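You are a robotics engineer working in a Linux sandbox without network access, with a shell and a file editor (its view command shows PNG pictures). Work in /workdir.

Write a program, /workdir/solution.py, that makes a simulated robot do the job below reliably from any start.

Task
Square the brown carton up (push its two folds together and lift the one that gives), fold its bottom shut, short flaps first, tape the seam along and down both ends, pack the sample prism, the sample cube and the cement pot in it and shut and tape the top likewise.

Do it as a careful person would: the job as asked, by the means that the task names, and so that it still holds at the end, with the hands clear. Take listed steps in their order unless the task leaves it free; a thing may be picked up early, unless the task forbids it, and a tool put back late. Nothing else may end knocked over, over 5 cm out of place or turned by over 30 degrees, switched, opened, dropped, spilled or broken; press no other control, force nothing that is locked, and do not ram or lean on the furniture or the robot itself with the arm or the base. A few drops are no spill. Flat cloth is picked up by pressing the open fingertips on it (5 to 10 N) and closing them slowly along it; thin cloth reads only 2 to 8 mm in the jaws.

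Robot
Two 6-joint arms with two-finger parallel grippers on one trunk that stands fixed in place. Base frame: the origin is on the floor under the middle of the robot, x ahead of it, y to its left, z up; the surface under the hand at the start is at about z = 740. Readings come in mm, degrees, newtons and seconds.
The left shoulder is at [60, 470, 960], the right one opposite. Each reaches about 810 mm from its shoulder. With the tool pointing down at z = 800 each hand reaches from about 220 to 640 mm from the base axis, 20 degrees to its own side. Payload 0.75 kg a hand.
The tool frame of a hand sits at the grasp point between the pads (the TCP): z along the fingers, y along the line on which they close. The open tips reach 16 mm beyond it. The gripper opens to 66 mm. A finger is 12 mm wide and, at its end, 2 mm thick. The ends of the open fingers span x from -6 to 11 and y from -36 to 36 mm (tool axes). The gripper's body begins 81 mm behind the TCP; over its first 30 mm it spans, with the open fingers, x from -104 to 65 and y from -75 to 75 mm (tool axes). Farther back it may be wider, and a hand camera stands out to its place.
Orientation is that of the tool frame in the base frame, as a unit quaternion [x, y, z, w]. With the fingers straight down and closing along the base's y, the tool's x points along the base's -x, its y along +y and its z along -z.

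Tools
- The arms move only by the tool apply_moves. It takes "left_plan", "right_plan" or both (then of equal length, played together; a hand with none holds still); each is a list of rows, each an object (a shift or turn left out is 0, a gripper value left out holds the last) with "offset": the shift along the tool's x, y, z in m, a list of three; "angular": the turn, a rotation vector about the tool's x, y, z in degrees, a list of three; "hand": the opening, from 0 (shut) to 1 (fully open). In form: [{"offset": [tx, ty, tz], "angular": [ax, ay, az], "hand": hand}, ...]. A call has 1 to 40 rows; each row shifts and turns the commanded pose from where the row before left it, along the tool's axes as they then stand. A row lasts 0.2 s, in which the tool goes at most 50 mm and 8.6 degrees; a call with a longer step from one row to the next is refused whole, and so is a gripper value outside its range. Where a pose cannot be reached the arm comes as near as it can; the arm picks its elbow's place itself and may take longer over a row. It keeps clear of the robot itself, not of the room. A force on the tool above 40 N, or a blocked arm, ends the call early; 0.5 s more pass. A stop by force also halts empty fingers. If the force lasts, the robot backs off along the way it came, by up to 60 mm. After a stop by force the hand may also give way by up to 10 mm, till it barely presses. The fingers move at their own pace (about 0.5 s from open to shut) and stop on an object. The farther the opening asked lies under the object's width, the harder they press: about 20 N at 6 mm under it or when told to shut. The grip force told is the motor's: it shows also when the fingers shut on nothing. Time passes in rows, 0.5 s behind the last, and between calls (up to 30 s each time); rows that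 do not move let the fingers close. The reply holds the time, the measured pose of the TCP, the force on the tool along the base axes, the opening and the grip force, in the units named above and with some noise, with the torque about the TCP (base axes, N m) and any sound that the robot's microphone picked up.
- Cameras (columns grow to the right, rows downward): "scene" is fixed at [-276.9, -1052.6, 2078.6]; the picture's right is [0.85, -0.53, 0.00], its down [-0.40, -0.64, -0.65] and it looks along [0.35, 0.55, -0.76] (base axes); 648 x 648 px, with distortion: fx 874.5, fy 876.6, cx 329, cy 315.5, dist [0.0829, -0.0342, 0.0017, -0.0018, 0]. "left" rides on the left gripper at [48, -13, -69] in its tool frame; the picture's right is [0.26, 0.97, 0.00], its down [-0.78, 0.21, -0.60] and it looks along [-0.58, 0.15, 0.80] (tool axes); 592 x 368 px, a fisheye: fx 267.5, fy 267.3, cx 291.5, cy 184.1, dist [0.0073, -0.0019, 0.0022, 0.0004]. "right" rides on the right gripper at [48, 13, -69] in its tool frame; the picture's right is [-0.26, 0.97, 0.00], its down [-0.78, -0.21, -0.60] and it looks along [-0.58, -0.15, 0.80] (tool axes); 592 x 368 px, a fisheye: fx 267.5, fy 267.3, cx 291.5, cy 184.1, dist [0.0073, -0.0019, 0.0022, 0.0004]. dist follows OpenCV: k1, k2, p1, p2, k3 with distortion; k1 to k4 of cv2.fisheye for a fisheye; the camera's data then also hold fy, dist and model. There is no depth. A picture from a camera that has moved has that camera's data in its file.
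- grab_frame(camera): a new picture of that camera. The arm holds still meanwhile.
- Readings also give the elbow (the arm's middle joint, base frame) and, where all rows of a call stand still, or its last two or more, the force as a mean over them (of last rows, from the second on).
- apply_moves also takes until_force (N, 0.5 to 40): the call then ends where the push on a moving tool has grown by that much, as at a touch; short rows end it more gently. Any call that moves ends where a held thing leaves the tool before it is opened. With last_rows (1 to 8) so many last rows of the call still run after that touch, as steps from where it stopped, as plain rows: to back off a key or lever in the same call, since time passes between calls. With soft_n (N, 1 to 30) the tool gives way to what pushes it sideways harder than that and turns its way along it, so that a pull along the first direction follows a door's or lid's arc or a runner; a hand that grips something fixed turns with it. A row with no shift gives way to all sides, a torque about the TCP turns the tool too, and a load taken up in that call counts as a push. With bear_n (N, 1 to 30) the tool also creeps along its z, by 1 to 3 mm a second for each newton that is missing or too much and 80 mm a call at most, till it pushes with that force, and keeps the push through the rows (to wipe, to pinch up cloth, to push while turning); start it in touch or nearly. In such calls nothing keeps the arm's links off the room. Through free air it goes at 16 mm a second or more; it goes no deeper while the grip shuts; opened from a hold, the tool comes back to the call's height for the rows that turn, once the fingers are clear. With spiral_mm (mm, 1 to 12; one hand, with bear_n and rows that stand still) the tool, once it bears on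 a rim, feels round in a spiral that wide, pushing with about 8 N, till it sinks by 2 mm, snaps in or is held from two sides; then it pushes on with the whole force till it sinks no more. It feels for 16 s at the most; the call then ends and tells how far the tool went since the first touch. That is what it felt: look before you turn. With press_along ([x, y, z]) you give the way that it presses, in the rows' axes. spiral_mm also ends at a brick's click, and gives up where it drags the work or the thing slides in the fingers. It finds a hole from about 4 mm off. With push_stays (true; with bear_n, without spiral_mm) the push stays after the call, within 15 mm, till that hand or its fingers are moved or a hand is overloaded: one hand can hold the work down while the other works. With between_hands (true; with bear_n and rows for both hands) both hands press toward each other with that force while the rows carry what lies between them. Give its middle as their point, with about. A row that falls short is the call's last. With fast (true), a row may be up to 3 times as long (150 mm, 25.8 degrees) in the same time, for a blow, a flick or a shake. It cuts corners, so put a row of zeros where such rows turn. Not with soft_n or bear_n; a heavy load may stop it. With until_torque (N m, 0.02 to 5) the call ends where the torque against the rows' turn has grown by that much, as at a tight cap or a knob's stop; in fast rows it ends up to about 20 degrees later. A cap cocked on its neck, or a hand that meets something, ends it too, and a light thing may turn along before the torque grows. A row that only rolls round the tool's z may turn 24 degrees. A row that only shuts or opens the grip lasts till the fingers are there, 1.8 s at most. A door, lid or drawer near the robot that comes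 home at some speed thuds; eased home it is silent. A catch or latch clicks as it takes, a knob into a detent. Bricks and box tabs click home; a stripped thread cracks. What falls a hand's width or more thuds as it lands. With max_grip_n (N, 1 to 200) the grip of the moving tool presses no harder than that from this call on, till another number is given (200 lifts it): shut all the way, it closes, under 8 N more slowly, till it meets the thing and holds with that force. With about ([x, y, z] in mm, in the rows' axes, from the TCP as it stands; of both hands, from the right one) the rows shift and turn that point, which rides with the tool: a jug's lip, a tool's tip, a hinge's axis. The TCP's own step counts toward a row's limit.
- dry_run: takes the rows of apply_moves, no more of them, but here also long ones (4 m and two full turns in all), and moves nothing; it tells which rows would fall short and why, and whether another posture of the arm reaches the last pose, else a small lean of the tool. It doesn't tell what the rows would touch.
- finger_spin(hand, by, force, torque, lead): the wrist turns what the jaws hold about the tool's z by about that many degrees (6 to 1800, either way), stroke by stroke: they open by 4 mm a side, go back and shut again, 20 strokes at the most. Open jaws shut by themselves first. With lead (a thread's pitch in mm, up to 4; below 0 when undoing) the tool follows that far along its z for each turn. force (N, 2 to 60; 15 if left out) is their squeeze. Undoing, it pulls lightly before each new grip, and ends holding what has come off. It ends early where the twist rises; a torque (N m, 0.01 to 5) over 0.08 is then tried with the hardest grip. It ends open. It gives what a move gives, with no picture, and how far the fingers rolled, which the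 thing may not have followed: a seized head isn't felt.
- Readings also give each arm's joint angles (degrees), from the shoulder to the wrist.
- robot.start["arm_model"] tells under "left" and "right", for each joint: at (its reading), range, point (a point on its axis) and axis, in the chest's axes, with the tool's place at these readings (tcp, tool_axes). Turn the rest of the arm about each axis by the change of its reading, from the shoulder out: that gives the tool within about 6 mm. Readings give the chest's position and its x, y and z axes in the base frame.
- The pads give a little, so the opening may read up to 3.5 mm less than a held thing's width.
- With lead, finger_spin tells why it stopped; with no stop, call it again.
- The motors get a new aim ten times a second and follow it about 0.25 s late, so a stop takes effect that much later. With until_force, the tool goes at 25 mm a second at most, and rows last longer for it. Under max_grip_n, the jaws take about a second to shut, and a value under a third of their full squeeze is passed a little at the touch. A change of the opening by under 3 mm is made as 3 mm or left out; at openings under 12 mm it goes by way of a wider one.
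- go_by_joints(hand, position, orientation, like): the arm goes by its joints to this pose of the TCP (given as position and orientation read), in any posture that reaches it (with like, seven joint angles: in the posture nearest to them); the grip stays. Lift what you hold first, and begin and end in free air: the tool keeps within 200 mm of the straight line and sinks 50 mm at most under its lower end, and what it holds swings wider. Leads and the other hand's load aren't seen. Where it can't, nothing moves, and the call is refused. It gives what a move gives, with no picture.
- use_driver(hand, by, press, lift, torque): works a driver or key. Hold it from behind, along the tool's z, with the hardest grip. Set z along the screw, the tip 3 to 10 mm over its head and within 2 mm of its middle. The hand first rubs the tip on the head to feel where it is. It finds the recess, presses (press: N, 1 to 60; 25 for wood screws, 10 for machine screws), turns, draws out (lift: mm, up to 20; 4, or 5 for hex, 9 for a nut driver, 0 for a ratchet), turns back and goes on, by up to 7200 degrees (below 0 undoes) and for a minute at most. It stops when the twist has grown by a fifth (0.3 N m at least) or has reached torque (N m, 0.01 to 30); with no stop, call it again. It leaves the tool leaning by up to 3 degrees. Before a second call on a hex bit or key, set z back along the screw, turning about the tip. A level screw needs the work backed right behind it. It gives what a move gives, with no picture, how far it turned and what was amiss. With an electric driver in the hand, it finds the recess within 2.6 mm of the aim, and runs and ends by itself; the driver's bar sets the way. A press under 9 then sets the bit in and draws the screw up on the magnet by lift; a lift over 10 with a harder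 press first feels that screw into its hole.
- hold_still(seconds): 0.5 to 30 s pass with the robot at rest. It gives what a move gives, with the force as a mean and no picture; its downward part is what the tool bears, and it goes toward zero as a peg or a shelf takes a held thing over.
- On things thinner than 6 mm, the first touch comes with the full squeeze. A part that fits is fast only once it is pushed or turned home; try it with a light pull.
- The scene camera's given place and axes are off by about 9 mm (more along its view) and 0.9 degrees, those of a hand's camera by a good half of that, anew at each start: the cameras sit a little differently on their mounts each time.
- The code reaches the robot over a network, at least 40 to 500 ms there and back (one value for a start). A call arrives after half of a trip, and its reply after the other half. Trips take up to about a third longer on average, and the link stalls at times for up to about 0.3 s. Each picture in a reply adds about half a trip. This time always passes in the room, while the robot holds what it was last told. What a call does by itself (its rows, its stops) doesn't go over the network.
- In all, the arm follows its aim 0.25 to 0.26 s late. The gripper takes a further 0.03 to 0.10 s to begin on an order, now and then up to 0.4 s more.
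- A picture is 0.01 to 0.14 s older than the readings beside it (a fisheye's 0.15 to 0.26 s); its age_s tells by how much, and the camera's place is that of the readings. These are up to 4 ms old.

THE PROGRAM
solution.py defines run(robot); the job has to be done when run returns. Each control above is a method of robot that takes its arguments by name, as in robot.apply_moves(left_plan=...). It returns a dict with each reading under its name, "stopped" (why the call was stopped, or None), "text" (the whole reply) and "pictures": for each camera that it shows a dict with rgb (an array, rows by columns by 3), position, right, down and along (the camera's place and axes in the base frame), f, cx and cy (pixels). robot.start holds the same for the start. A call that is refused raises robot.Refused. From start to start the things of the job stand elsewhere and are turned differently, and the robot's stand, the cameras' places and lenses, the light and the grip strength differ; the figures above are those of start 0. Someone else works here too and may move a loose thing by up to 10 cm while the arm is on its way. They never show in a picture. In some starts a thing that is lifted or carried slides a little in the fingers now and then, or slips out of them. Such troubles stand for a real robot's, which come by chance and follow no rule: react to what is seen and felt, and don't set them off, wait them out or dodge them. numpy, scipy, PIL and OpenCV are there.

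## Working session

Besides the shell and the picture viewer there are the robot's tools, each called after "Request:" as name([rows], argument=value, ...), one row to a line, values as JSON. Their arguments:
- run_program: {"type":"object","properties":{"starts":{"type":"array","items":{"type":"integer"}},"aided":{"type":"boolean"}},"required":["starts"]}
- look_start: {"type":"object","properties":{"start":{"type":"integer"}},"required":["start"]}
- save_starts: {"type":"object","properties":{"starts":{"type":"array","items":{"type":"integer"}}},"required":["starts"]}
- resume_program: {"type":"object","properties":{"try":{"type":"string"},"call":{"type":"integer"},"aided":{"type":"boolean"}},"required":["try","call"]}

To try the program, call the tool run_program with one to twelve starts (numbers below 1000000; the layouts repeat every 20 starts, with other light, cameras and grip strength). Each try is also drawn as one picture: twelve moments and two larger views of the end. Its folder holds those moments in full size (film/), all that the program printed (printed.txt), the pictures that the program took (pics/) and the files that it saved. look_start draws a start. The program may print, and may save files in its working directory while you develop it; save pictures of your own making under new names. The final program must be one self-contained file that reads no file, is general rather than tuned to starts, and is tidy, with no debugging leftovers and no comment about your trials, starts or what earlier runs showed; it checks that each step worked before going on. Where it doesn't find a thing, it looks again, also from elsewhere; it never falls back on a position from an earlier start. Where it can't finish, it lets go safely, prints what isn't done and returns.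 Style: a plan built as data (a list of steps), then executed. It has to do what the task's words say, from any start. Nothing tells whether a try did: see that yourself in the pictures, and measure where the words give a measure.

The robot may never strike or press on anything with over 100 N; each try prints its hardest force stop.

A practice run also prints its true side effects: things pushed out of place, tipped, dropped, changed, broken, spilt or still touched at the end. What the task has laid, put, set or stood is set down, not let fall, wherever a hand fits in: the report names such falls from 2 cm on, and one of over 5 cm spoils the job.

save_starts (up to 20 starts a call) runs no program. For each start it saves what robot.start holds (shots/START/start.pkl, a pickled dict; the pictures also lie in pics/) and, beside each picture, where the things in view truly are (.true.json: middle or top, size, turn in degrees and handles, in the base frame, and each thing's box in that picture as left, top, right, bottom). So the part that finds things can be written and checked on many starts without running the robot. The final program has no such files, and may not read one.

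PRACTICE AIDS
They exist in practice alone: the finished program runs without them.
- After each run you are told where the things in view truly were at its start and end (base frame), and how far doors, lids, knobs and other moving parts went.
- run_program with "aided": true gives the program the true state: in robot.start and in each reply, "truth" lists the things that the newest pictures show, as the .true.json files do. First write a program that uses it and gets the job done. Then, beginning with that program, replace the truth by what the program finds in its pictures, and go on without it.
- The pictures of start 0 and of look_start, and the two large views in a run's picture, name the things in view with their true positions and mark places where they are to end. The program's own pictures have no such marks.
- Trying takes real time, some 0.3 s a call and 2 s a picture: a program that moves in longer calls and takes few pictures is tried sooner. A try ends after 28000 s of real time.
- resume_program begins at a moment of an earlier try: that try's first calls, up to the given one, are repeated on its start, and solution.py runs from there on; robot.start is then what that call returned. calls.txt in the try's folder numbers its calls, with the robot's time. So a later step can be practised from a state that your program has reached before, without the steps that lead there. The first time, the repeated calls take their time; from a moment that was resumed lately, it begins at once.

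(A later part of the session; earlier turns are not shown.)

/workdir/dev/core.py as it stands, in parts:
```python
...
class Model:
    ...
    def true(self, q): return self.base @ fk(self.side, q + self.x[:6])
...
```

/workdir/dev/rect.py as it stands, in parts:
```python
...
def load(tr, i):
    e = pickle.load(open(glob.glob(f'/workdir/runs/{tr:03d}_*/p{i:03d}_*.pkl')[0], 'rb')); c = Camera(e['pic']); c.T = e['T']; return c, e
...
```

```bash
cd /workdir; for f in x25 x34 x35 x31 x32; do echo "#### $f"; cat dev/$f.py; done; cat dev/vis0.py dev/cal1.py dev/cal4.py dev/calib.py; cat dev/x1.py
```

```text
#### x25
START = 14
def main(b):
    c = vec(367, -106.5, 881.5); a = heading(-88); n = heading(2)
    def pt(o, phi, rho, al): return c + al*a + 85*o + 55.5*Z + rho * (cosd(phi)*Z - sind(phi)*o) + 5 * (cosd(phi)*o + sind(phi)*Z)
    L = lambda p, el: tip(p, heading(-42), el, roll=90, at=(2.5, 0, 16)); R = lambda p: tip(p, heading(110), 50, roll=0, at=(0, 0, 16))
    l = lambda phi, rho=66: L(pt(-n, phi, rho, 70), 33 + max(phi, 0) / 90 * 12); r = lambda phi, rho=60: R(pt(n, phi, rho, 95))
    b.move(**{s: shifted(b.cmd(s), 40*Z) for s in SIDES})
    b.glide(left=config(b, 'left', shifted(l(0), -50*n + 70*Z - 60*a), 0), right=config(b, 'right', shifted(r(0), 50*n + 70*Z + 60*a), 0))
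    b.move(left=shifted(l(0), -50*n + 20*Z)); b.look('scene')
    path = lambda phi: {'left': l(phi), 'right': r(phi)}
    track(b, path, [-15], tol=3, tries=1)
    track(b, path, [0, 8, 16, 24, 32, 40, 50, 60, 70, 80, 88], show=False, gain=.5); b.carton()
    b.move(right=(r(90), -9*Z), left=(l(88), -4*Z), rest=1); b.status(); b.carton()
    b.move(left=(l(84, 66), -3*Z), speed=5); b.move(left=(l(85, 96), -3*Z), speed=5, rest=1); b.status(); b.carton()
    b.move(left=(l(90, 96), -12*Z), speed=5, rest=2); b.status('press'); b.carton()
    b.move(right=shifted(r(90), 30*Z), speed=8); b.move(right=shifted(r(90), 100*Z + 100*a)); b.look('scene'); b.status('alone'); b.carton()
    G = pose((414, -606, 740), rot(Z, 10)); gx = G[:3, 0]
    T = tip(apply(G, (-76, -17, 39)), gx, 90, at=(2, 0, 0))
    b.glide(right=shifted(T, 200*Z)); b.grip('right', 1); b.move(right=T, rest=2); b.status('at', ['right'])
    b.grip('right', 0, max_grip_n=12); b.wait(1); b.look('scene')
    b.mem['hold'] = inv(b.read('right')) @ G
    b.move(right=(shifted(T, 270*Z), 4*Z), speed=10, rest=2)
    b.move(right=(turned(b.cmd('right'), G[:3, 1], -8), 4*Z), speed=10, turn=2, rest=4)
    b.grip('right', 0, max_grip_n=200); b.wait(1); b.look('right'); truehold(b); b.status()
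#### x34
START = 14
def main(b):
    c = vec(327, -138, 881.5); a = heading(-99); n = np.cross(Z, a)
    W, st = gunkit(b, c, a)
    T = W(250, -60, -90, 40); b.move(right=[W(260, -30, -70, 40), T], speed=15, turn=4); st('')
    b.grip('right', 0, max_grip_n=12); b.move(right=turned(T, T[:3, 1], -42, apply(T, (0, 0, 12))), turn=3, rest=3); truehold(b)
    b.grip('right', 0, max_grip_n=200); b.wait(1)
    if globals().get('DRY'): b.mem['hold'] = pose(vec(0, 0, 12), rot(Y, 35)) @ shifted(b.mem['hold'], vec(0, 0, -12))
    W, st = gunkit(b, c, a); b.look('scene'); b.look('right')
    b.move(right=[W(250, 95, -60, 70), W(60, 100, -55, 80), W(-150, 100, -60, 60)], speed=20, turn=4); st('')
    b.move(right=[W(-156, z, g) for z, g in ((70, -68), (40, -78), (15, -84), (0, -86))], speed=8, turn=3, rest=2); st('off')
    for al, z, g, F in ((-136, 0, -86, 0*a), (-126, 0, -86, 3*a), (-120, 0, -86, 4*a), (-120, 15, -85, 4*a), (-120, 30, -82, 4*a), (-120, 45, -76, 4*a), (-120, 58, -70, 4*a - 1*Z), (-112, 63, -65, 2*a - 4*Z), (-100, 65, -62, 1*a - 6*Z)):
        b.move(right=(W(al, z, g), F), speed=5, turn=2, rest=2); st((al, z))
        if z == 15: b.look('scene')
    b.move(left=shifted(b.cmd('left'), vec(-12, 6, 25)), speed=6); b.move(left=shifted(b.cmd('left'), vec(-100, 150, 40)))
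    for al in (-70, -40, -10): b.move(right=(W(al, 66, -60), -7*Z), speed=5, turn=2, rest=2); st(al)
    b.move(right=[W(-10, 100, -55), W(200, 100, -55, 40)], speed=10)
    b.glide(left=view(b, 'left', c + 40*Z - 120*a, vec(330, 150, 1000), up=20)); b.look('left'); b.look('scene')
#### x35
START = 14
def main(b):
    c = vec(327, -138, 881.5); a = heading(-99); n = np.cross(Z, a)
    W, st = gunkit(b, c, a)
    b.move(left=(b.cmd('left'), -16*Z), speed=5)
    for al, z, g, F in ((-136, 15, -86, 0*a), (-120, 15, -86, 5*a), (-112, 15, -86, 9*a), (-112, 15, -86, 9*a), (-112, 25, -86, 9*a), (-112, 35, -86, 9*a), (-112, 45, -86, 9*a), (-112, 30, -86, 9*a), (-112, 10, -86, 9*a), (-150, 10, -86, 0*a)):
        b.move(right=(W(al, z, g), F), speed=3, turn=2, rest=3); st((al, z))
    b.move(right=[W(-150, 100, -60)], speed=10, turn=3)
    b.move(left=shifted(b.cmd('left'), vec(-12, 6, 25)), speed=6); b.move(left=shifted(b.cmd('left'), vec(-100, 150, 40)))
    b.glide(left=view(b, 'left', c + 40*Z - 120*a, vec(330, 150, 1000), up=20)); b.look('left')
    for g, als in ((-55, (-40, -70, -100)), (-95, (-20, 10, 40)), (-20, (50, 80, 110)), (0, (85, 100, 115))):
        b.say('gamma', g)
        b.move(right=W(als[0], 95, g), speed=15, turn=4)
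        for al in als: b.move(right=(W(al, 64, g), -6*Z), speed=5, turn=2, rest=2); st(al)
        b.move(right=W(als[-1], 95, g), speed=5); b.move(right=W(als[-1] + 60, 170, -35), speed=10)
#### x31
START = 14
def main(b):
    c = vec(380.5, -93.5, 881.5); a = heading(-99); n = np.cross(Z, a)
    say = b.say
    def go(al, z, g, F):
        b.say = lambda *x: None; W, st = gunkit(b, c, a); b.say = say
        b.move(right=(W(al, z, g), F), speed=4, turn=2, rest=2); st((al, z))
        p = apply(b.read('right') @ b.mem['hold'], ROLLER) - c
        return p @ a, p[2]
    for al, z, g, F in ((100, 70, -45, -4*Z), (112, 70, -38, -4*Z), (124, 69, -35, -3*Z), (132, 67, -35, -2*Z), (139, 62, -35, -1*Z), (141, 54, -35, 0*a), (137, 52, -35, -3*a), (133, 52, -35, -5*a), (131, 52, -35, -6*a), (131, 46, -35, -6*a), (131, 38, -35, -6*a), (131, 28, -35, -6*a), (131, 16, -35, -6*a), (131, 4, -35, -6*a)):
        p = go(al, z, g, F)
        if z < 50 and p[1] > 62: return
    for g in (-42, -47, -52, -57): go(134, 4, g, -3*a)
    go(170, 0, -50, 0*a); go(330, 12, -50, 0*a); b.look('scene')
#### x32
START = 14
def main(b):
    L = b.cmd('left')
    b.move(left=shifted(L, vec(-10, 10, 25)), speed=10); L = tip(vec(386, -88, 941), heading(-55), 45, roll=90, at=(2.5, 0, 16))
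    b.move(left=[shifted(L, vec(-10, 10, 25)), L, (L, -12*Z)], speed=10)
    L = shifted(L, vec(-50, -55, 0)); b.move(left=(L, vec(-3, -3, -12)), speed=5); b.move(left=(shifted(L, -8*X), -12*Z), speed=5); b.look('scene'); b.carton()
    t = b.truth; c = (vec(*t['right wall']['centre']) + vec(*t['left wall']['centre'])) / 2 if not globals().get('DRY') else vec(336, -143, 881); c[2] = 881.5
    a = heading(t['brown carton']['yaw']); n = np.cross(Z, a); b.say(c, t['left wall']['time'], t['right wall']['time'])
    c = vec(*t['brown carton']['centre']) + 86.9 * n + 3.4 * a if not globals().get('DRY') else c; c[2] = 881.5; b.say(c)
    W, st = gunkit(b, c, a); H = b.mem['hold']; st('')
    b.say(b.mem['hold'])
    b.move(right=[W(260, 95, -60, 60), W(60, 100, -42, 70), W(-150, 100, -52, 20)], speed=20, turn=4); st('')
    b.move(right=[W(-152, z, g) for z, g in ((70, -55), (40, -66), (15, -75), (0, -78))], speed=8, turn=3, rest=2); st('off')
    for al, z, g, F in ((-136, 0, -78, 0*a), (-126, 0, -78, 3*a), (-116, 0, -78, 5*a), (-116, 15, -74, 5*a), (-116, 30, -69, 5*a), (-116, 45, -64, 5*a), (-116, 58, -60, 4*a - 2*Z), (-108, 63, -58, 2*a - 5*Z), (-90, 65, -58, 1*a - 6*Z)):
        b.move(right=(W(al, z, g), F), speed=5, turn=2, rest=2); st((al, z))
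    for z, g in ((90, -50), (120, -42), (150, -36), (180, -30), (200, -28)):
        b.move(right=W(-90, z, g), speed=8, turn=2, rest=2); st(z)
    b.move(right=[W(60, 120, -35, 70), W(200, 100, -60, 70), W(300, 70, -70, 70)], speed=20, turn=4)
    G = pose((414, -606, 740), rot(Z, 10)); gx = G[:3, 0]; foot = apply(G, (141, -52, 0))
    def P(th):
        R = G[:3, :3] @ rot(Y, th); return pose(foot - R @ vec(141 + 12 * sind(th), -52, 0), R) @ vec(-76, -17, 28, 1)
    def T(th, tilt): return tip(P(th)[:3], -gx, 90 + tilt, roll=180, at=(2, 0, 11))
    b.move(right=shifted(T(60, 30), 40*Z), speed=20, turn=5); b.move(right=T(60, 30), speed=5, rest=2); truehold(b)
    b.grip('right', 0, max_grip_n=12); LOAD['right'] = (2, 0*Z)
    for th, tilt in ((45, 20), (30, 10), (15, 0), (5, 0), (0, 0)):
        b.move(right=T(th, tilt), speed=6, turn=3, rest=2); truehold(b)
    LOAD['right'] = (0, 0*Z); b.move(right=T(0, 0), rest=2)
    b.grip('right', 1); b.move(right=shifted(T(0, 0), 150*Z), speed=15)
    b.move(left=shifted(b.cmd('left'), vec(-12, 12, 25)), speed=6); b.move(left=shifted(b.cmd('left'), vec(-60, 150, 40)))
    b.glide(left=view(b, 'left', c + 20*Z - 120*a, vec(300, 150, 1000), up=25)); b.look('left'); b.look('scene')
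from scipy import ndimage as ndi
DIM = dict(L=240.0, W=170.0, t=3.5, hl=55.5, hs=52.0, fl=86.3, fs=86.0, gl=2.5, gs=2.5)
WALLS = ('front', 'right', 'back', 'left')
def panels(shear, flaps=None, D=DIM):
    """Boxes (centre, axes, half sizes) in the carton's frame."""
    L, W, t = D['L'], D['W'], D['t']
    e = vec(cosd(shear), 0, sind(shear)); a = vec(-L / 2, 0, t / 2); b = vec(L / 2, 0, t / 2)
    corners = [a, b, b + W * e, a + W * e]
    C, A, H = [], [], []
    for i, w in enumerate(WALLS):
        p, q = corners[i], corners[(i + 1) % 4]; d = unit(q - p); n = np.cross(d, Y); size = np.linalg.norm(q - p)
        long = i % 2 == 0; h = D['hl'] if long else D['hs']; f = D['fl'] if long else D['fs']; g = D['gl'] if long else D['gs']
        c = (p + q) / 2 - n * t / 2
        C.append(c); A.append(np.column_stack([d, Y, n])); H.append((size / 2, h, t / 2))
        for k, end in ((-1, 'bottom'), (1, 'top')):
            ang = (flaps or {}).get(f'{w} {end}', 0.0)
            v = k * Y * cosd(ang) + n * sind(ang)
            C.append(c + k * h * Y + v * f / 2); A.append(np.column_stack([d, v, np.cross(d, v)])); H.append((size / 2 - g, f / 2, t / 2))
    return np.array(C), np.array(A), np.array(H)
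def cast(boxes, o, d):
    C, A, H = boxes
    lo = np.einsum('bij,bi->bj', A, o - C)[:, None, :]; ld = np.einsum('bij,ni->bnj', A, d)
    ld = np.where(np.abs(ld) < 1e-9, 1e-9, ld)
    t1 = (-H[:, None] - lo) / ld; t2 = (H[:, None] - lo) / ld
    near = np.minimum(t1, t2); tn = near.max(2); tf = np.maximum(t1, t2).min(2)
    tn = np.where((tn <= tf) & (tn > 0), tn, np.inf)
    return tn.min(0), tn.argmin(0)
def edge_samples(boxes, step=8.0):
    idx, loc, tan = [], [], []
    for b, h in enumerate(boxes[2]):
        for ax in (0, 1):
            n = max(2, int(2 * h[ax] / step)); s = (np.arange(n) + 0.5) / n * 2 - 1
            for u in (-1, 1):
                for w in (-1, 1):
                    P = np.zeros((n, 3)); P[:, ax] = s; P[:, 1 - ax] = u; P[:, 2] = w
                    idx += [b] * n; loc.append(P); tan += [ax] * n
    return np.array(idx), np.vstack(loc), np.array(tan)
def place(boxes, idx, loc): return boxes[0][idx] + np.einsum('nij,nj->ni', boxes[1][idx], loc * boxes[2][idx])
def sample(img, uv): return ndi.map_coordinates(img, [uv[..., 1], uv[..., 0]], order=1, mode='nearest')
def outline(cam, Tc, boxes, S, px=1.0):
    """Samples on the silhouette: indices, pixel places, outward normals."""
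    idx, loc, tan = S; P = place(boxes, idx, loc)
    uv = cam.project(P, Tc); t = cam.project(P + boxes[1][idx, :, tan], Tc) - uv
    t /= np.linalg.norm(t, axis=1, keepdims=True) + 1e-9; n = np.column_stack([-t[:, 1], t[:, 0]])
    h, w = cam.rgb.shape[:2]
    k = np.where((uv[:, 0] > 3) & (uv[:, 0] < w - 4) & (uv[:, 1] > 3) & (uv[:, 1] < h - 4) & (apply(inv(Tc), P)[:, 2] > 10))[0]
    def free(d): return np.isinf(cast(boxes, Tc[:3, 3], cam.local_rays(uv[k] + d * n[k]) @ Tc[:3, :3].T)[0])
    a, b = free(0.15) & free(4), free(-0.15) & free(-4)
    a2, b2 = free(2), free(-2)
    a &= ~b2; b &= ~a2
    n[k[b]] *= -1; k = k[a ^ b]
    return k, uv[k], n[k]
def features(cam):
    f = cv2.GaussianBlur(cam.rgb.astype(np.float32), (0, 0), 0.6)
    s = f.sum(2); return (f[..., 0] - f[..., 2]) / (s + 20), s / 3
def search(brown, grey, uv, n, reach):
    s = np.arange(-reach - 3, reach + 3.01, 0.5); P = uv[:, None] + s[None, :, None] * n[:, None]
    B = sample(brown, P); G = sample(grey, P)
    g = B[:, :-6] - B[:, 6:]; sc = s[3:-3]
    dark = ndi.minimum_filter1d(G, 14, axis=1)[:, 3:-3]
    g = np.where(dark > 45, g, 0) * (1 - 0.3 * np.abs(sc) / reach)
    j = np.clip(g.argmax(1), 1, len(sc) - 2); r = np.arange(len(j))
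    a, b, c = g[r, j - 1], g[r, j], g[r, j + 1]
    off = sc[j] + 0.5 * np.clip((a - c) / (2 * (a - 2 * b + c) - 1e-9), -1, 1)
    return off, (b > 0.07) & (a > 0) & (c > 0)
def nudge(T, x): return T @ pose(x[:3], from_rotvec(x[3:6]))
def fit_camera(cam, Tc, boxes):
    S = edge_samples(boxes); brown, grey = features(cam)
    for reach in (35, 30, 20, 12, 8, 4, 3, 3):
        k, uv, n = outline(cam, Tc, boxes, S); off, ok = search(brown, grey, uv, n, reach)
        k, uv, n, off = k[ok], uv[ok], n[ok], off[ok]; P = place(boxes, S[0][k], S[1][k]); tgt = uv + n * off[:, None]
        w = vec(1, 1, 1, 1, 1, 1) * (0.5 if reach > 10 else 0.02)
        r = least_squares(lambda x: np.r_[((cam.project(P, nudge(Tc, x)) - tgt) * n).sum(1), x * w], np.zeros(6), loss='cauchy', f_scale=max(0.5, reach / 6))
        Tc = nudge(Tc, r.x)
    return Tc, k, tgt, n, r.fun[:-6]
import glob,sys
for f in ('core','xhelp','vis0'): exec(open(f'/workdir/dev/{f}.py').read())
for d in sorted(glob.glob('/workdir/runs/004_*')):
    out=[]; ims=[]
    for f in sorted(glob.glob(d+'/p0*.pkl')):
        e=pickle.load(open(f,'rb')); cam=Camera(e['pic']); g=e['truth']['brown carton']
        C=pose((*g['centre'][:2],741.75),rot(Z,g['yaw'])); boxes=panels(2.2)
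        T0=inv(C)@cam.T
        try: Tc,k,tgt,n,res=fit_camera(cam,T0,boxes)
        except Exception as ex: print(f,ex); continue
        D=inv(T0)@Tc
        print(f[-14:],len(k),'rms %.2f'%np.sqrt(np.mean(np.minimum(res**2,4))),(C@Tc)[:3,3]-cam.T[:3,3],rotvec((C@Tc)[:3,:3]@cam.T[:3,:3].T))
        out.append(dict(side=e['cam'],T=C@Tc,last=e['last'],pic={k:v for k,v in e['pic'].items() if k!='rgb'},C=C,k=k,tgt=tgt,n=n,res=res))
        im=cam.rgb[:,:,::-1].copy()
        for T,col in ((T0,(255,0,0)),(Tc,(0,255,0))):
            for p in outline(cam,T,boxes,edge_samples(boxes))[1]: cv2.circle(im,tuple(np.round(p).astype(int)),1,col,-1)
        if e['cam']!='scene': ims.append(im)
    pickle.dump(out,open(d+'/cal.pkl','wb'))
cv2.imwrite('/workdir/tmp/s.png',np.vstack([np.hstack(ims[i:i+3]) for i in (0,3,24)]))
import glob,sys
for f in ('core','xhelp','vis0'): exec(open(f'/workdir/dev/{f}.py').read())
np.set_printoptions(precision=2, suppress=True, linewidth=200)
out={}
for d in sorted(glob.glob('/workdir/runs/004_*')):
    D=pickle.load(open(d+'/cal.pkl','rb')); st=int(d.split('start')[1]); out[st]={}
    for side in SIDES:
        E=[e for e in D if e['side']==side and np.sqrt(np.mean(np.minimum(e['res']**2,4)))<0.35]
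        Q=np.array([np.delete(e['last'][side+'_joint angles'],2) for e in E]); M=np.array([inv(fk(side,q))@Camera(e['pic']).T for q,e in zip(Q,E)])
        if side=='left': print('mount',M.mean(0)[:3].tolist(),M[:,:3,3].std(0))
        boxes=panels(2.2); S=edge_samples(boxes); cam=Camera(E[0]['pic'])
        I=np.concatenate([[i]*len(e['k']) for i,e in enumerate(E)])
        P=np.vstack([apply(e['C'],place(boxes,S[0][e['k']],S[1][e['k']])) for e in E]); tgt=np.vstack([e['tgt'] for e in E]); n=np.vstack([e['n'] for e in E])
        def res(x):
            m=Model(side,x); T=m.true(Q)@m.mount@M
            L=np.einsum('nji,nj->ni',T[I,:3,:3],P-T[I,:3,3])
            return np.r_[((cam.lens(L)-tgt)*n).sum(1),x/np.array([2,2,2,5,2,2,4,4,4,.5,.5,.5,4,4,4,.5,.5,.5])]
        r=least_squares(res,np.zeros(18),loss='soft_l1',f_scale=0.5)
        print(st,side,'px',np.sqrt(np.mean(np.minimum(r.fun[:-18]**2,9))),r.x[:6],r.x[6:12],r.x[12:])
        out[st][side]=np.round(r.x,3).tolist()
open('/workdir/dev/calib.py','w').write('CALIB = '+repr(out)+'\n')
CALIB = {14: {'left': [-1.272, -0.235, 0.016, 4.075, 0.72, 0.658, 2.329, 1.892, -2.23, -0.168, -0.064, 0.05, -0.733, 0.451, -1.541, -0.241, 0.144, -0.035], 'right': [-1.724, -0.201, -0.156, 5.302, -1.213, -0.294, -6.979, -4.226, 0.172, 0.39, 0.026, -0.055, 4.457, 0.1, 0.767, -0.077, 0.23, -0.018]}, 16: {'left': [-0.927, -0.098, 0.135, 3.292, -1.699, -0.478, -4.125, 1.031, -1.391, -0.287, -0.028, 0.043, 7.64, 5.056, -2.602, -0.634, -0.396, 0.026], 'right': [1.781, 0.384, -0.389, -5.958, -0.083, -1.019, -3.216, 4.749, 2.179, -0.302, -0.098, 0.056, -1.886, 3.883, 8.609, -0.704, 0.383, -0.045]}}
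CAM = {s: pose((48, 13*SIGN[s], -69), aim((-0.58, -0.15*SIGN[s], 0.80), x=(-0.26*SIGN[s], 0.97, 0))) for s in SIDES}
def main(b):
    g = b.truth['blue tape gun']; c = vec(*g['centre']); yaw = g['yaw']
    G = pose(c, rot(Z, yaw))
    b.move(right=shifted(b.cmd['right'], 40*Z))
    for (px, py, pz, a) in [(0,0,190,0),(90,20,120,0),(110,30,90,0),(110,30,90,90),(110,30,90,-90),(110,30,90,150),(-60,-20,130,0),(-40,0,130,90),(-40,0,130,-90)]:
        R = rot(Z, yaw+a) @ aim(-Z, y=Y)
        T = pose((0,0,0), R) @ CAM['right']
        # the spot in the upper middle of the picture
        d = T[:3,:3] @ unit((0,-0.35,1)); tgt = apply(G,(px,py,0))
        campos = tgt - d*( (pz+69)/-d[2])
        P = pose(campos - T[:3,3], R)
        b.move(right=[pose(vec(*b.cmd['right'][:2,3], 950), b.cmd['right'][:3,:3]), pose(vec(*P[:2,3], 950), R), P], rest=2, speed=45)
        b.status('look', ['right']); b.look('right')
```

```bash
cd /workdir; cat tmp/top.py | head -50; python3 - <<'E'
import pickle,json
st=pickle.load(open('shots/3/start.pkl','rb'))
print(st.keys()); 
for k,p in st['pictures'].items(): print(k,{a:(b if a!='rgb' else b.shape) for a,b in p.items()})
E
ls shots/3/pics; python3 -c "
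import json
t=json.load(open('/workdir/shots/3/pics/000_scene.true.json'))
t=t if isinstance(t,list) else t.get('things',t)
for x in t: print(x)
" | cut -c1-330; cat dev/x3.py dev/x4.py | head -60
```

```text
exec(open('/workdir/dev/core.py').read())
ims=[]
for S in range(20):
    st=pickle.load(open(f'/workdir/shots/{S}/start.pkl','rb')); c=Camera(st['pictures']['scene'])
    k=3.6; xs=np.arange(900,0,-k); ys=np.arange(500,-850,-k)
    G=np.stack(np.meshgrid(xs,ys,indexing='ij'),-1); P=np.concatenate([G,np.full(G.shape[:2]+(1,),740.)],-1)
    uv=c.project(P).astype(np.float32); im=cv2.remap(c.rgb[:,:,::-1].copy(),uv[...,0],uv[...,1],cv2.INTER_AREA)
    px=lambda x,y:(int((500-y)/k),int((900-x)/k))
    for x in (200,400,600): cv2.line(im,px(x,500),px(x,-850),(255,255,0),1)
    for y in (200,0,-200,-400): cv2.line(im,px(0,y),px(900,y),(255,255,0) if y else (0,255,255),1)
    cv2.putText(im,str(S),(3,16),0,.6,(0,255,255),2); ims.append(im)
cv2.imwrite('/workdir/tmp/s.png',np.vstack([np.hstack(ims[i:i+5]) for i in range(0,20,5)]))
dict_keys(['stopped', 'text', 'clock', 'left_position', 'left_orientation', 'left_force', 'left_moment', 'left_width', 'left_gripper_force', 'left_joint angles', 'left_elbow', 'right_position', 'right_orientation', 'right_force', 'right_moment', 'right_width', 'right_gripper_force', 'right_joint angles', 'right_elbow', 'chest position', 'chest axes', 'pictures', 'arm_model'])
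scene {'position': array([ 189.2, -725.8, 1539.7]), 'right': array([ 0.889, -0.458,  0.   ]), 'down': array([-0.3564, -0.6918, -0.628 ]), 'along': array([ 0.2876,  0.5582, -0.7782]), 'f': 757.4, 'cx': 329.0, 'cy': 315.5, 'fy': 759.2, 'dist': array([ 0.0829, -0.0342,  0.0017, -0.0018,  0.    ]), 'model': 'radial', 'age_s': 0.103, 'rgb': (648, 648, 3)}
right {'position': array([ 269.9, -143.4, 1148.1]), 'right': array([ 0.2498,  0.9682, -0.0125]), 'down': array([ 0.7835, -0.1945,  0.5901]), 'along': array([ 0.5689, -0.1572, -0.8072]), 'f': 267.5, 'cx': 291.5, 'cy': 184.1, 'fy': 267.3, 'dist': array([ 0.0073, -0.0019,  0.0022,  0.0004]), 'model': 'fisheye', 'age_s': 0.202, 'rgb': (368, 592, 3)}
left {'position': array([ 280. ,  118.7, 1124.4]), 'right': array([-0.2543,  0.967 ,  0.0162]), 'down': array([0.7825, 0.1958, 0.591 ]), 'along': array([ 0.5684,  0.1629, -0.8065]), 'f': 267.5, 'cx': 291.5, 'cy': 184.1, 'fy': 267.3, 'dist': array([ 0.0073, -0.0019,  0.0022,  0.0004]), 'model': 'fisheye', 'age_s': 0.212, 'rgb': (368, 592, 3)}
000_left.json
000_left.png
000_left.true.json
000_right.json
000_right.png
000_right.true.json
000_scene.json
000_scene.png
000_scene.true.json
{'name': 'brown carton', 'centre': [285.0, -77.0, 742.0], 'size': [240.0, 111.0, 4.0], 'yaw': -86.0, 'tilt': 0, 'foot_top_z': [740.0, 743.0]}
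{'name': 'sample prism', 'centre': [542.0, 85.0, 760.0], 'size': [160.0, 40.0, 40.0], 'yaw': -36.0, 'tilt': 0, 'foot_top_z': [740.0, 780.0], 'box': [243, 166, 353, 213]}
{'name': 'brown carton inside', 'top': [236.0, -81.0, 828.0], 'size': [228.0, 158.0], 'yaw': -86.0}
{'name': 'sample cube', 'centre': [298.0, 110.0, 765.0], 'size': [50.0, 50.0, 50.0], 'yaw': -45.0, 'tilt': 0, 'foot_top_z': [740.0, 790.0], 'box': [109, 202, 163, 257]}
{'name': 'cement pot', 'centre': [366.0, 203.0, 763.0], 'size': [54.0, 54.0, 46.0], 'yaw': 167.0, 'tilt': 0, 'foot_top_z': [740.0, 786.0], 'box': [140, 156, 181, 200]}
{'name': 'brown carton back wall', 'centre': [296.0, -247.0, 752.0], 'moves': 'turns', 'axis': [-1.0, -0.07, 0.0], 'pivot': [304.0, -367.0, 750.0], 'now': 178.0, 'shut_open': [90.0, 0.0], 'box': [147, 337, 327, 536]}
{'name': 'brown carton back top flap', 'centre': [395.0, -241.0, 752.0], 'handles': [[430.0, -238.0, 752.0]], 'moves': 'turns', 'axis': [-0.07, 1.0, 0.0], 'pivot': [352.0, -243.0, 752.0], 'now': 0.0, 'shut_open': [90.0, 0.0], 'box': [232, 312, 389, 482]}
{'name': 'brown carton left wall', 'centre': [283.0, -42.0, 749.0], 'moves': 'turns', 'axis': [-1.0, -0.07, 0.0], 'pivot': [288.0, -127.0, 750.0], 'now': 2.0, 'shut_open': [90.0, 0.0], 'box': [104, 260, 228, 374]}
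{'name': 'brown carton left top flap', 'centre': [378.0, -36.0, 749.0], 'handles': [[412.0, -34.0, 749.0]], 'moves': 'turns', 'axis': [-0.06, 1.0, -0.03], 'pivot': [335.0, -39.0, 749.0], 'now': 0.0, 'shut_open': [90.0, 0.0], 'box': [177, 239, 286, 338]}
{'name': 'brown carton front top flap', 'centre': [384.0, -71.0, 742.0], 'handles': [[419.0, -69.0, 742.0]], 'moves': 'turns', 'axis': [0.07, -1.0, 0.0], 'pivot': [341.0, -74.0, 742.0], 'now': 0.0, 'shut_open': [90.0, 0.0], 'box': [231, 240, 288, 339]}
{'name': 'brown carton right wall', 'centre': [299.0, -282.0, 745.0], 'moves': 'turns', 'axis': [-1.0, -0.07, 0.0], 'pivot': [293.0, -197.0, 743.0], 'now': 2.0, 'shut_open': [90.0, 0.0], 'box': [239, 487, 323, 536]}
{'name': 'brown carton back bottom flap', 'centre': [198.0, -253.0, 752.0], 'handles': [[165.0, -295.0, 752.0]], 'moves': 'turns', 'axis': [0.07, -1.0, 0.0], 'pivot': [241.0, -251.0, 752.0], 'now': 0.0, 'shut_open': [90.0, 0.0], 'box': [104, 377, 235, 570]}
{'name': 'brown carton right top flap', 'centre': [393.0, -276.0, 745.0], 'handles': [[428.0, -274.0, 745.0]], 'moves': 'turns', 'axis': [0.06, -1.0, 0.03], 'pivot': [350.0, -279.0, 745.0], 'now': -0.0, 'shut_open': [90.0, 0.0], 'box': [326, 449, 386, 483]}
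{'name': 'brown carton front bottom flap', 'centre': [187.0, -84.0, 742.0], 'handles': [[149.0, -47.0, 742.0]], 'moves': 'turns', 'axis': [-0.07, 1.0, 0.0], 'pivot': [230.0, -81.0, 742.0], 'now': 0.0, 'shut_open': [90.0, 0.0], 'box': [105, 375, 149, 397]}
{'name': 'brown carton left bottom flap', 'centre': [188.0, -49.0, 749.0], 'handles': [[155.0, -78.0, 750.0]], 'moves': 'turns', 'axis': [0.06, -1.0, 0.03], 'pivot': [231.0, -46.0, 749.0], 'now': 0.0, 'shut_open': [90.0, 0.0], 'box': [70, 291, 151, 395]}
{'name': 'brown carton right bottom flap', 'centre': [204.0, -288.0, 745.0], 'handles': [[167.0, -263.0, 744.0]], 'moves': 'turns', 'axis': [-0.06, 1.0, -0.03], 'pivot': [247.0, -285.0, 745.0], 'now': -0.0, 'shut_open': [90.0, 0.0], 'box': [172, 534, 235, 570]}
START = 14
def main(b):
    g = b.truth['brown carton']; C = pose((*g['centre'][:2], 740), rot(Z, g['yaw'])); u = C[:3, 0]
    P = lambda a, z, v=0: apply(C, (a, v, z))
    for s in SIDES: b.joints(s, b.q(s) + vec(0, -5, 0, 0, 0, 0))
    b.look('scene')
    L = lambda a, z: tip(P(a, z), u, 60, at=(11, 0, 16)); R = lambda a, z, el=65: tip(P(a, z), -u, el, at=(11, 0, 16))
    b.glide(left=L(-150, 120), right=R(320, 120))
    b.move(left=L(-150, 12), right=R(320, 12), rest=2); b.status('above')
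    b.move(left=L(-150, 0), right=R(320, 0), rest=2); b.status('down')
    b.move(left=(L(-132, 0), 3*u), right=(R(302, 0), -3*u), rest=2, speed=8); b.status('in'); b.carton()
    b.move(left=(L(-132, -2), 12*u), right=(R(302, 0), -12*u), rest=2, speed=8); b.status('in'); b.carton()
    for th in (5, 8, 12, 20, 30, 45, 60, 75, 90):
        k = min(1, th / 75)
        r = 170 - 22 * k
        f = 12 * max(0, 1 - th / 30)
        b.move(left=(L(-132, -2), f*u), right=(R(120 + r * cosd(th) + 12, 3.5 + r * sind(th) - 9 * (1 - k), 65 - 25 * k), -f * u + 2*Z), speed=8, rest=2); b.status(f'th{th}'); b.carton()
        if th in (20, 60, 90): b.look('scene')
START = 14
def main(b):
    rng = np.random.default_rng(0)
    np.set_printoptions(precision=2)
    def st(tag): b.say(tag, *[f"{s[0]} q{np.round(b.qc[s]).astype(int)} e{b.q(s)-b.qc[s]} F{b.force(s)}" for s in SIDES[1:]])
    b.wait(0.5); st('start')
    for s in SIDES: b.joints(s, PARK); st('joints'); b.wait(0.5); st('wait')
    for i in range(45):
        tg = {}
        for s in SIDES:
            while True:
                q = rng.uniform((-50, -30, 30, -90, 15, -120), (15, 55, 140, 90, 115, 120))
                P = apply(fk(s, q), BODY)
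                if all(apply(fk(s, b.qc[s] + t * (q - b.qc[s])), BODY)[:, 2].min() > 900 for t in np.linspace(0.1, 1, 8)) and (P[:, 0].max() < 560 or P[:, 2].min() > 1050 or np.abs(P[:, 1]).min() > 520): break
            tg[s] = q
        b.glide(**tg); b.wait(0.5); b.log[-1]['r']['tag'] = 'free'
        if i % 5 == 0: st(i)
    b.glide(left=PARK, right=PARK); b.wait(0.5); st('park')
    b.joints('right', PARK); b.wait(0.5); st('joints')
    T = tip((330, -400, 790), -Y, 90); b.glide(right=T); b.wait(0.5); st('above')
    b.move(right=shifted(T, -50 * Z), until_force=6); st('touch'); b.say(b.last['text'][:100]); b.wait(0.5); st('wait')
    b.move(right=T, rest=3); st('up')
    b.joints('right', T); b.wait(0.5); st('joints')
```

View /workdir/start0/pics/000_scene.png

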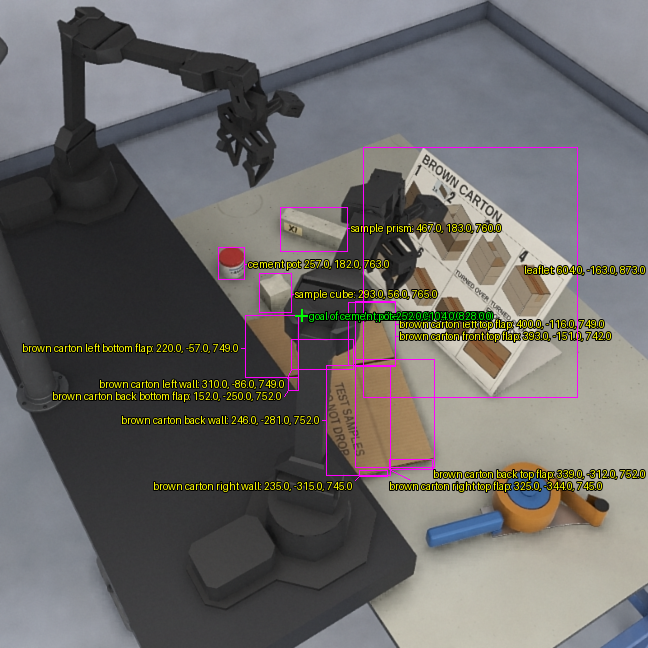

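```bash
cd /workdir; python3 tmp/top.py; python3 - <<'E'
import json
for S in range(20):
    o={}
    for c in ('scene','left','right'):
        t=json.load(open(f'/workdir/shots/{S}/pics/000_{c}.true.json'))
        t=t if isinstance(t,list) else t.get('things',t)
        for x in t: o[x['name']]=x
    print(S,*[f"{k.split()[-1]}({int(o[k]['centre'][0])},{int(o[k]['centre'][1])},{int(o[k]['yaw'])})" if k in o else '-' for k in ('brown carton','sample prism','sample cube','cement pot','blue tape gun','leaflet')], o['leaflet']['size'] if S<1 else '')
E
```

```text
0 carton(299,-120,-108) prism(467,183,-58) cube(293,56,89) pot(257,182,11) - leaflet(604,-163,-86) [420.0, 193.0, 265.0]
1 carton(403,-170,-65) prism(548,182,73) cube(441,40,98) pot(378,191,21) - - 
2 carton(282,-102,-107) prism(474,245,47) cube(303,107,-111) pot(248,230,139) - leaflet(683,-131,-82) 
3 carton(285,-77,-86) prism(542,85,-36) cube(298,110,-45) pot(366,203,167) - - 
4 carton(393,-97,-65) prism(533,240,53) cube(423,108,70) pot(389,239,21) - - 
5 carton(286,-157,-66) prism(571,40,-162) cube(393,43,62) pot(323,146,-66) gun(441,-536,9) - 
6 carton(404,-76,-120) prism(505,213,64) cube(389,176,-130) pot(250,143,170) - - 
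7 carton(307,-143,-81) prism(466,32,-65) cube(611,36,-141) pot(461,192,-106) - - 
8 carton(321,-219,-96) prism(458,96,-113) cube(349,70,178) pot(292,173,91) - - 
9 carton(359,-145,-55) prism(501,235,-130) cube(297,252,-109) pot(487,65,34) - - 
10 carton(376,-222,-83) prism(555,40,-159) cube(316,174,-27) pot(314,5,93) gun(548,-618,30) leaflet(766,-228,-91) 
11 carton(428,-152,-99) prism(659,99,51) cube(403,93,10) pot(538,189,44) - - 
12 carton(264,-231,-101) prism(405,203,169) cube(340,-43,-169) pot(319,97,141) - leaflet(636,-195,-69) 
13 carton(447,-94,-108) prism(496,125,-152) cube(267,158,-87) pot(379,236,70) - - 
14 carton(400,-165,-90) prism(536,168,-50) cube(318,72,-53) pot(417,162,175) - - 
15 carton(361,-83,-91) prism(458,196,-2) cube(271,109,8) pot(365,288,68) - leaflet(746,-94,-105) 
16 carton(400,-115,-90) prism(582,134,-57) cube(466,58,-169) pot(341,141,51) - - 
17 carton(347,-151,-71) prism(434,267,-100) cube(364,112,-90) pot(582,156,-134) - - 
18 carton(385,-118,-106) prism(539,69,-104) cube(418,73,-10) pot(347,185,173) gun(496,-628,29) leaflet(769,-270,-92) 
19 - prism(418,-19,159) cube(592,47,9) pot(469,83,-14) gun(426,-657,5) - 
```

View /workdir/tmp/s.png

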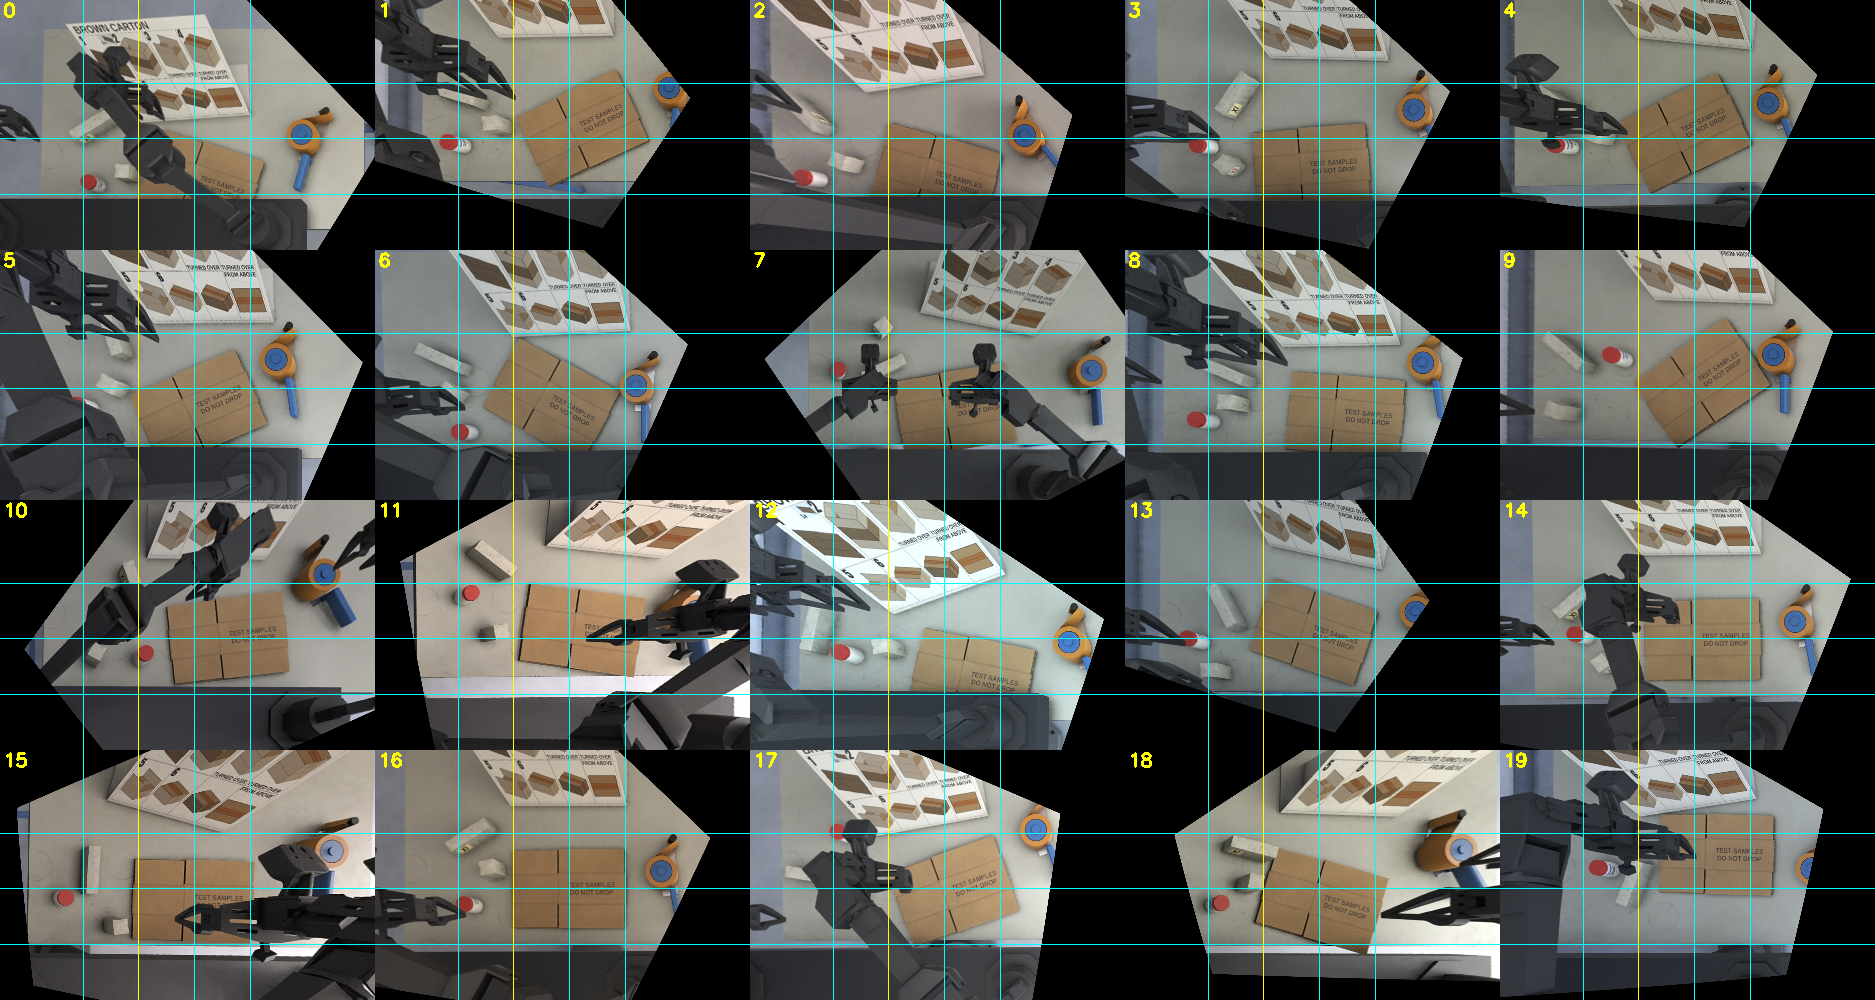

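```bash
cd /workdir; df -h . | tail -1; du -sh runs; ls runs/062_start14 runs/062_start14/pics | head -50 | tr '\n' ' '; echo; cat runs/*/log.txt | grep '!' | sed 's/^\[[0-9]*\] *//' | sed 's/[0-9.-]\+/N/g' | sort | uniq -c | sort -rn | head -30 | cut -c1-420; tail -3 runs/062_start14/calls.txt | cut -c1-200
```

```text
/dev/vda        252G  2.2G   79G   3% /
704M	runs
runs/062_start14: calls.txt film film.png log.pkl log.txt p001_left.pkl p002_left.pkl p003_scene.pkl p004_scene.pkl p005_scene.pkl p006_scene.pkl p007_scene.pkl p008_scene.pkl pics printed.txt solution.py  runs/062_start14/pics: 382_left.json 382_left.png 384_left.json 384_left.png 385_scene.json 385_scene.png 399_scene.json 399_scene.png 402_scene.json 402_scene.png 420_scene.json 420_scene.png 423_scene.json 423_scene.png 452_scene.json 452_scene.png 
     30 ! {'heard': 'rip'}
     14 ! {'stops so far': 'N'}
     10 ! {'heard': 'snap'}
      5 ! {'stopped': 'stopped in row N (right hand): the arm was blocked; the commanded pose is now the measured one'}
      4 ! {'stopped': 'stopped in row N (left hand): the arm was blocked; the commanded pose is now the measured one'}
      4 ! {'right hand out of reach, approached as far as the arm can': "row N (row N: the arm would meet the robot's body; short by N mm and N degrees)"}
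      3 ! {'stopped': 'stopped in row N (right hand): the force on the tool passed its limit at N N (the readings are from after the'}
      3 ! {'stopped': 'stopped in row N (left hand): the force on the tool passed its limit at N N (the readings are from after the '}
      3 ! {'stopped': 'stopped in row N (left hand): the arm was blocked (hand on something outside); the commanded pose is now the m'}
      3 ! {'right hand out of reach, approached as far as the arm can': 'row N (row N: joint N at its end (N is at the shoulder); short by N mm and N degrees)'}
      3 ! {'heard': 'rip, rip'}
      1 ! {'stopped': 'stopped in row N (right hand): the held thing left the tool; the commanded pose is now the measured one', 'heard': 'rip, rip, snap, thud'}
      1 ! {'stopped': 'stopped in row N (right hand): the arm was blocked; the commanded pose is now the measured one', 'stops so far': 'N'}
      1 ! {'stopped': 'stopped in row N (right hand): the arm was blocked (hand on something outside); the commanded pose is now the', 'stops so far': 'N'}
      1 ! {'stopped': 'stopped in row N (right hand): the arm was blocked (hand on something outside); the commanded pose is now the ', 'stops so far': 'N'}
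      1 ! {'stopped': "stopped in row N (right hand): the force on the tool changed by as much as was asked; the commanded pose now lies on the row's line, as far along as the tool got", 'stopped in row N (right hand)': "the force on the tool changed by as much as was asked; the commanded pose now lies on the row's line, as far along as the tool got"}
      1 ! {'left hand out of reach, approached as far as the arm can': 'row N (row N: the arm is stretched; short by N mm and N degrees)'}
      1 ! {'heard': 'snap, rip'}
383 597.8 s apply_moves
384 599.4 s apply_moves
385 599.5 s grab_frame
```

```bash
cd /workdir; python3 - <<'E'
import pickle,glob
L=pickle.load(open(glob.glob('runs/062_*/log.pkl')[0],'rb'))
print([k for k in L[-3]['r']]); print([k for k in L[-2]['r']])
L=pickle.load(open(glob.glob('runs/050_*/log.pkl')[0],'rb'))
print([ (e['n'],e['r']['heard']) for e in L if e['r'].get('heard')])
t=L[-1]['truth']
for k in t:
    if 'tape' in k or 'leaf' in k: print(t[k])
E
python3 dev/show.py 50 left right x0.6 c4; ls runs/050*/p0* | wc -l
```

```text
['stopped', 'text', 'clock', 'left_position', 'left_orientation', 'left_force', 'left_moment', 'left_width', 'left_gripper_force', 'left_joint angles', 'left_elbow', 'right_position', 'right_orientation', 'right_force', 'right_moment', 'right_width', 'right_gripper_force', 'right_joint angles', 'right_elbow', "right joints allow a turn about the tool's z of", 'chest position', 'chest axes']
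['stopped', 'text', 'clock', 'left_position', 'left_orientation', 'left_force', 'left_moment', 'left_width', 'left_gripper_force', 'left_joint angles', 'left_elbow', 'right_position', 'right_orientation', 'right_force', 'right_moment', 'right_width', 'right_gripper_force', 'right_joint angles', 'right_elbow', "right joints allow a turn about the tool's z of", 'chest position', 'chest axes']
[(199, 'rip'), (202, 'rip'), (204, 'rip'), (205, 'rip'), (206, 'snap'), (214, 'rip'), (215, 'rip'), (216, 'rip'), (218, 'snap'), (220, 'rip'), (221, 'rip'), (222, 'rip'), (223, 'rip'), (224, 'snap'), (226, 'rip'), (227, 'rip'), (228, 'rip, rip'), (230, 'snap'), (232, 'rip'), (236, 'snap')]
{'name': 'blue tape gun', 'centre': [289.0, -393.0, 1175.0], 'size': [307.0, 125.0, 58.0], 'yaw': 80.0, 'tilt': 89, 'foot_top_z': [1036.0, 1313.0], 'handles': [[274.0, -478.0, 1213.0]], 'time': 236}
{'name': 'leaflet', 'centre': [799.0, -250.0, 873.0], 'size': [420.0, 193.0, 265.0], 'yaw': -90.0, 'tilt': 0, 'foot_top_z': [740.0, 1005.0], 'time': 74}
1
```

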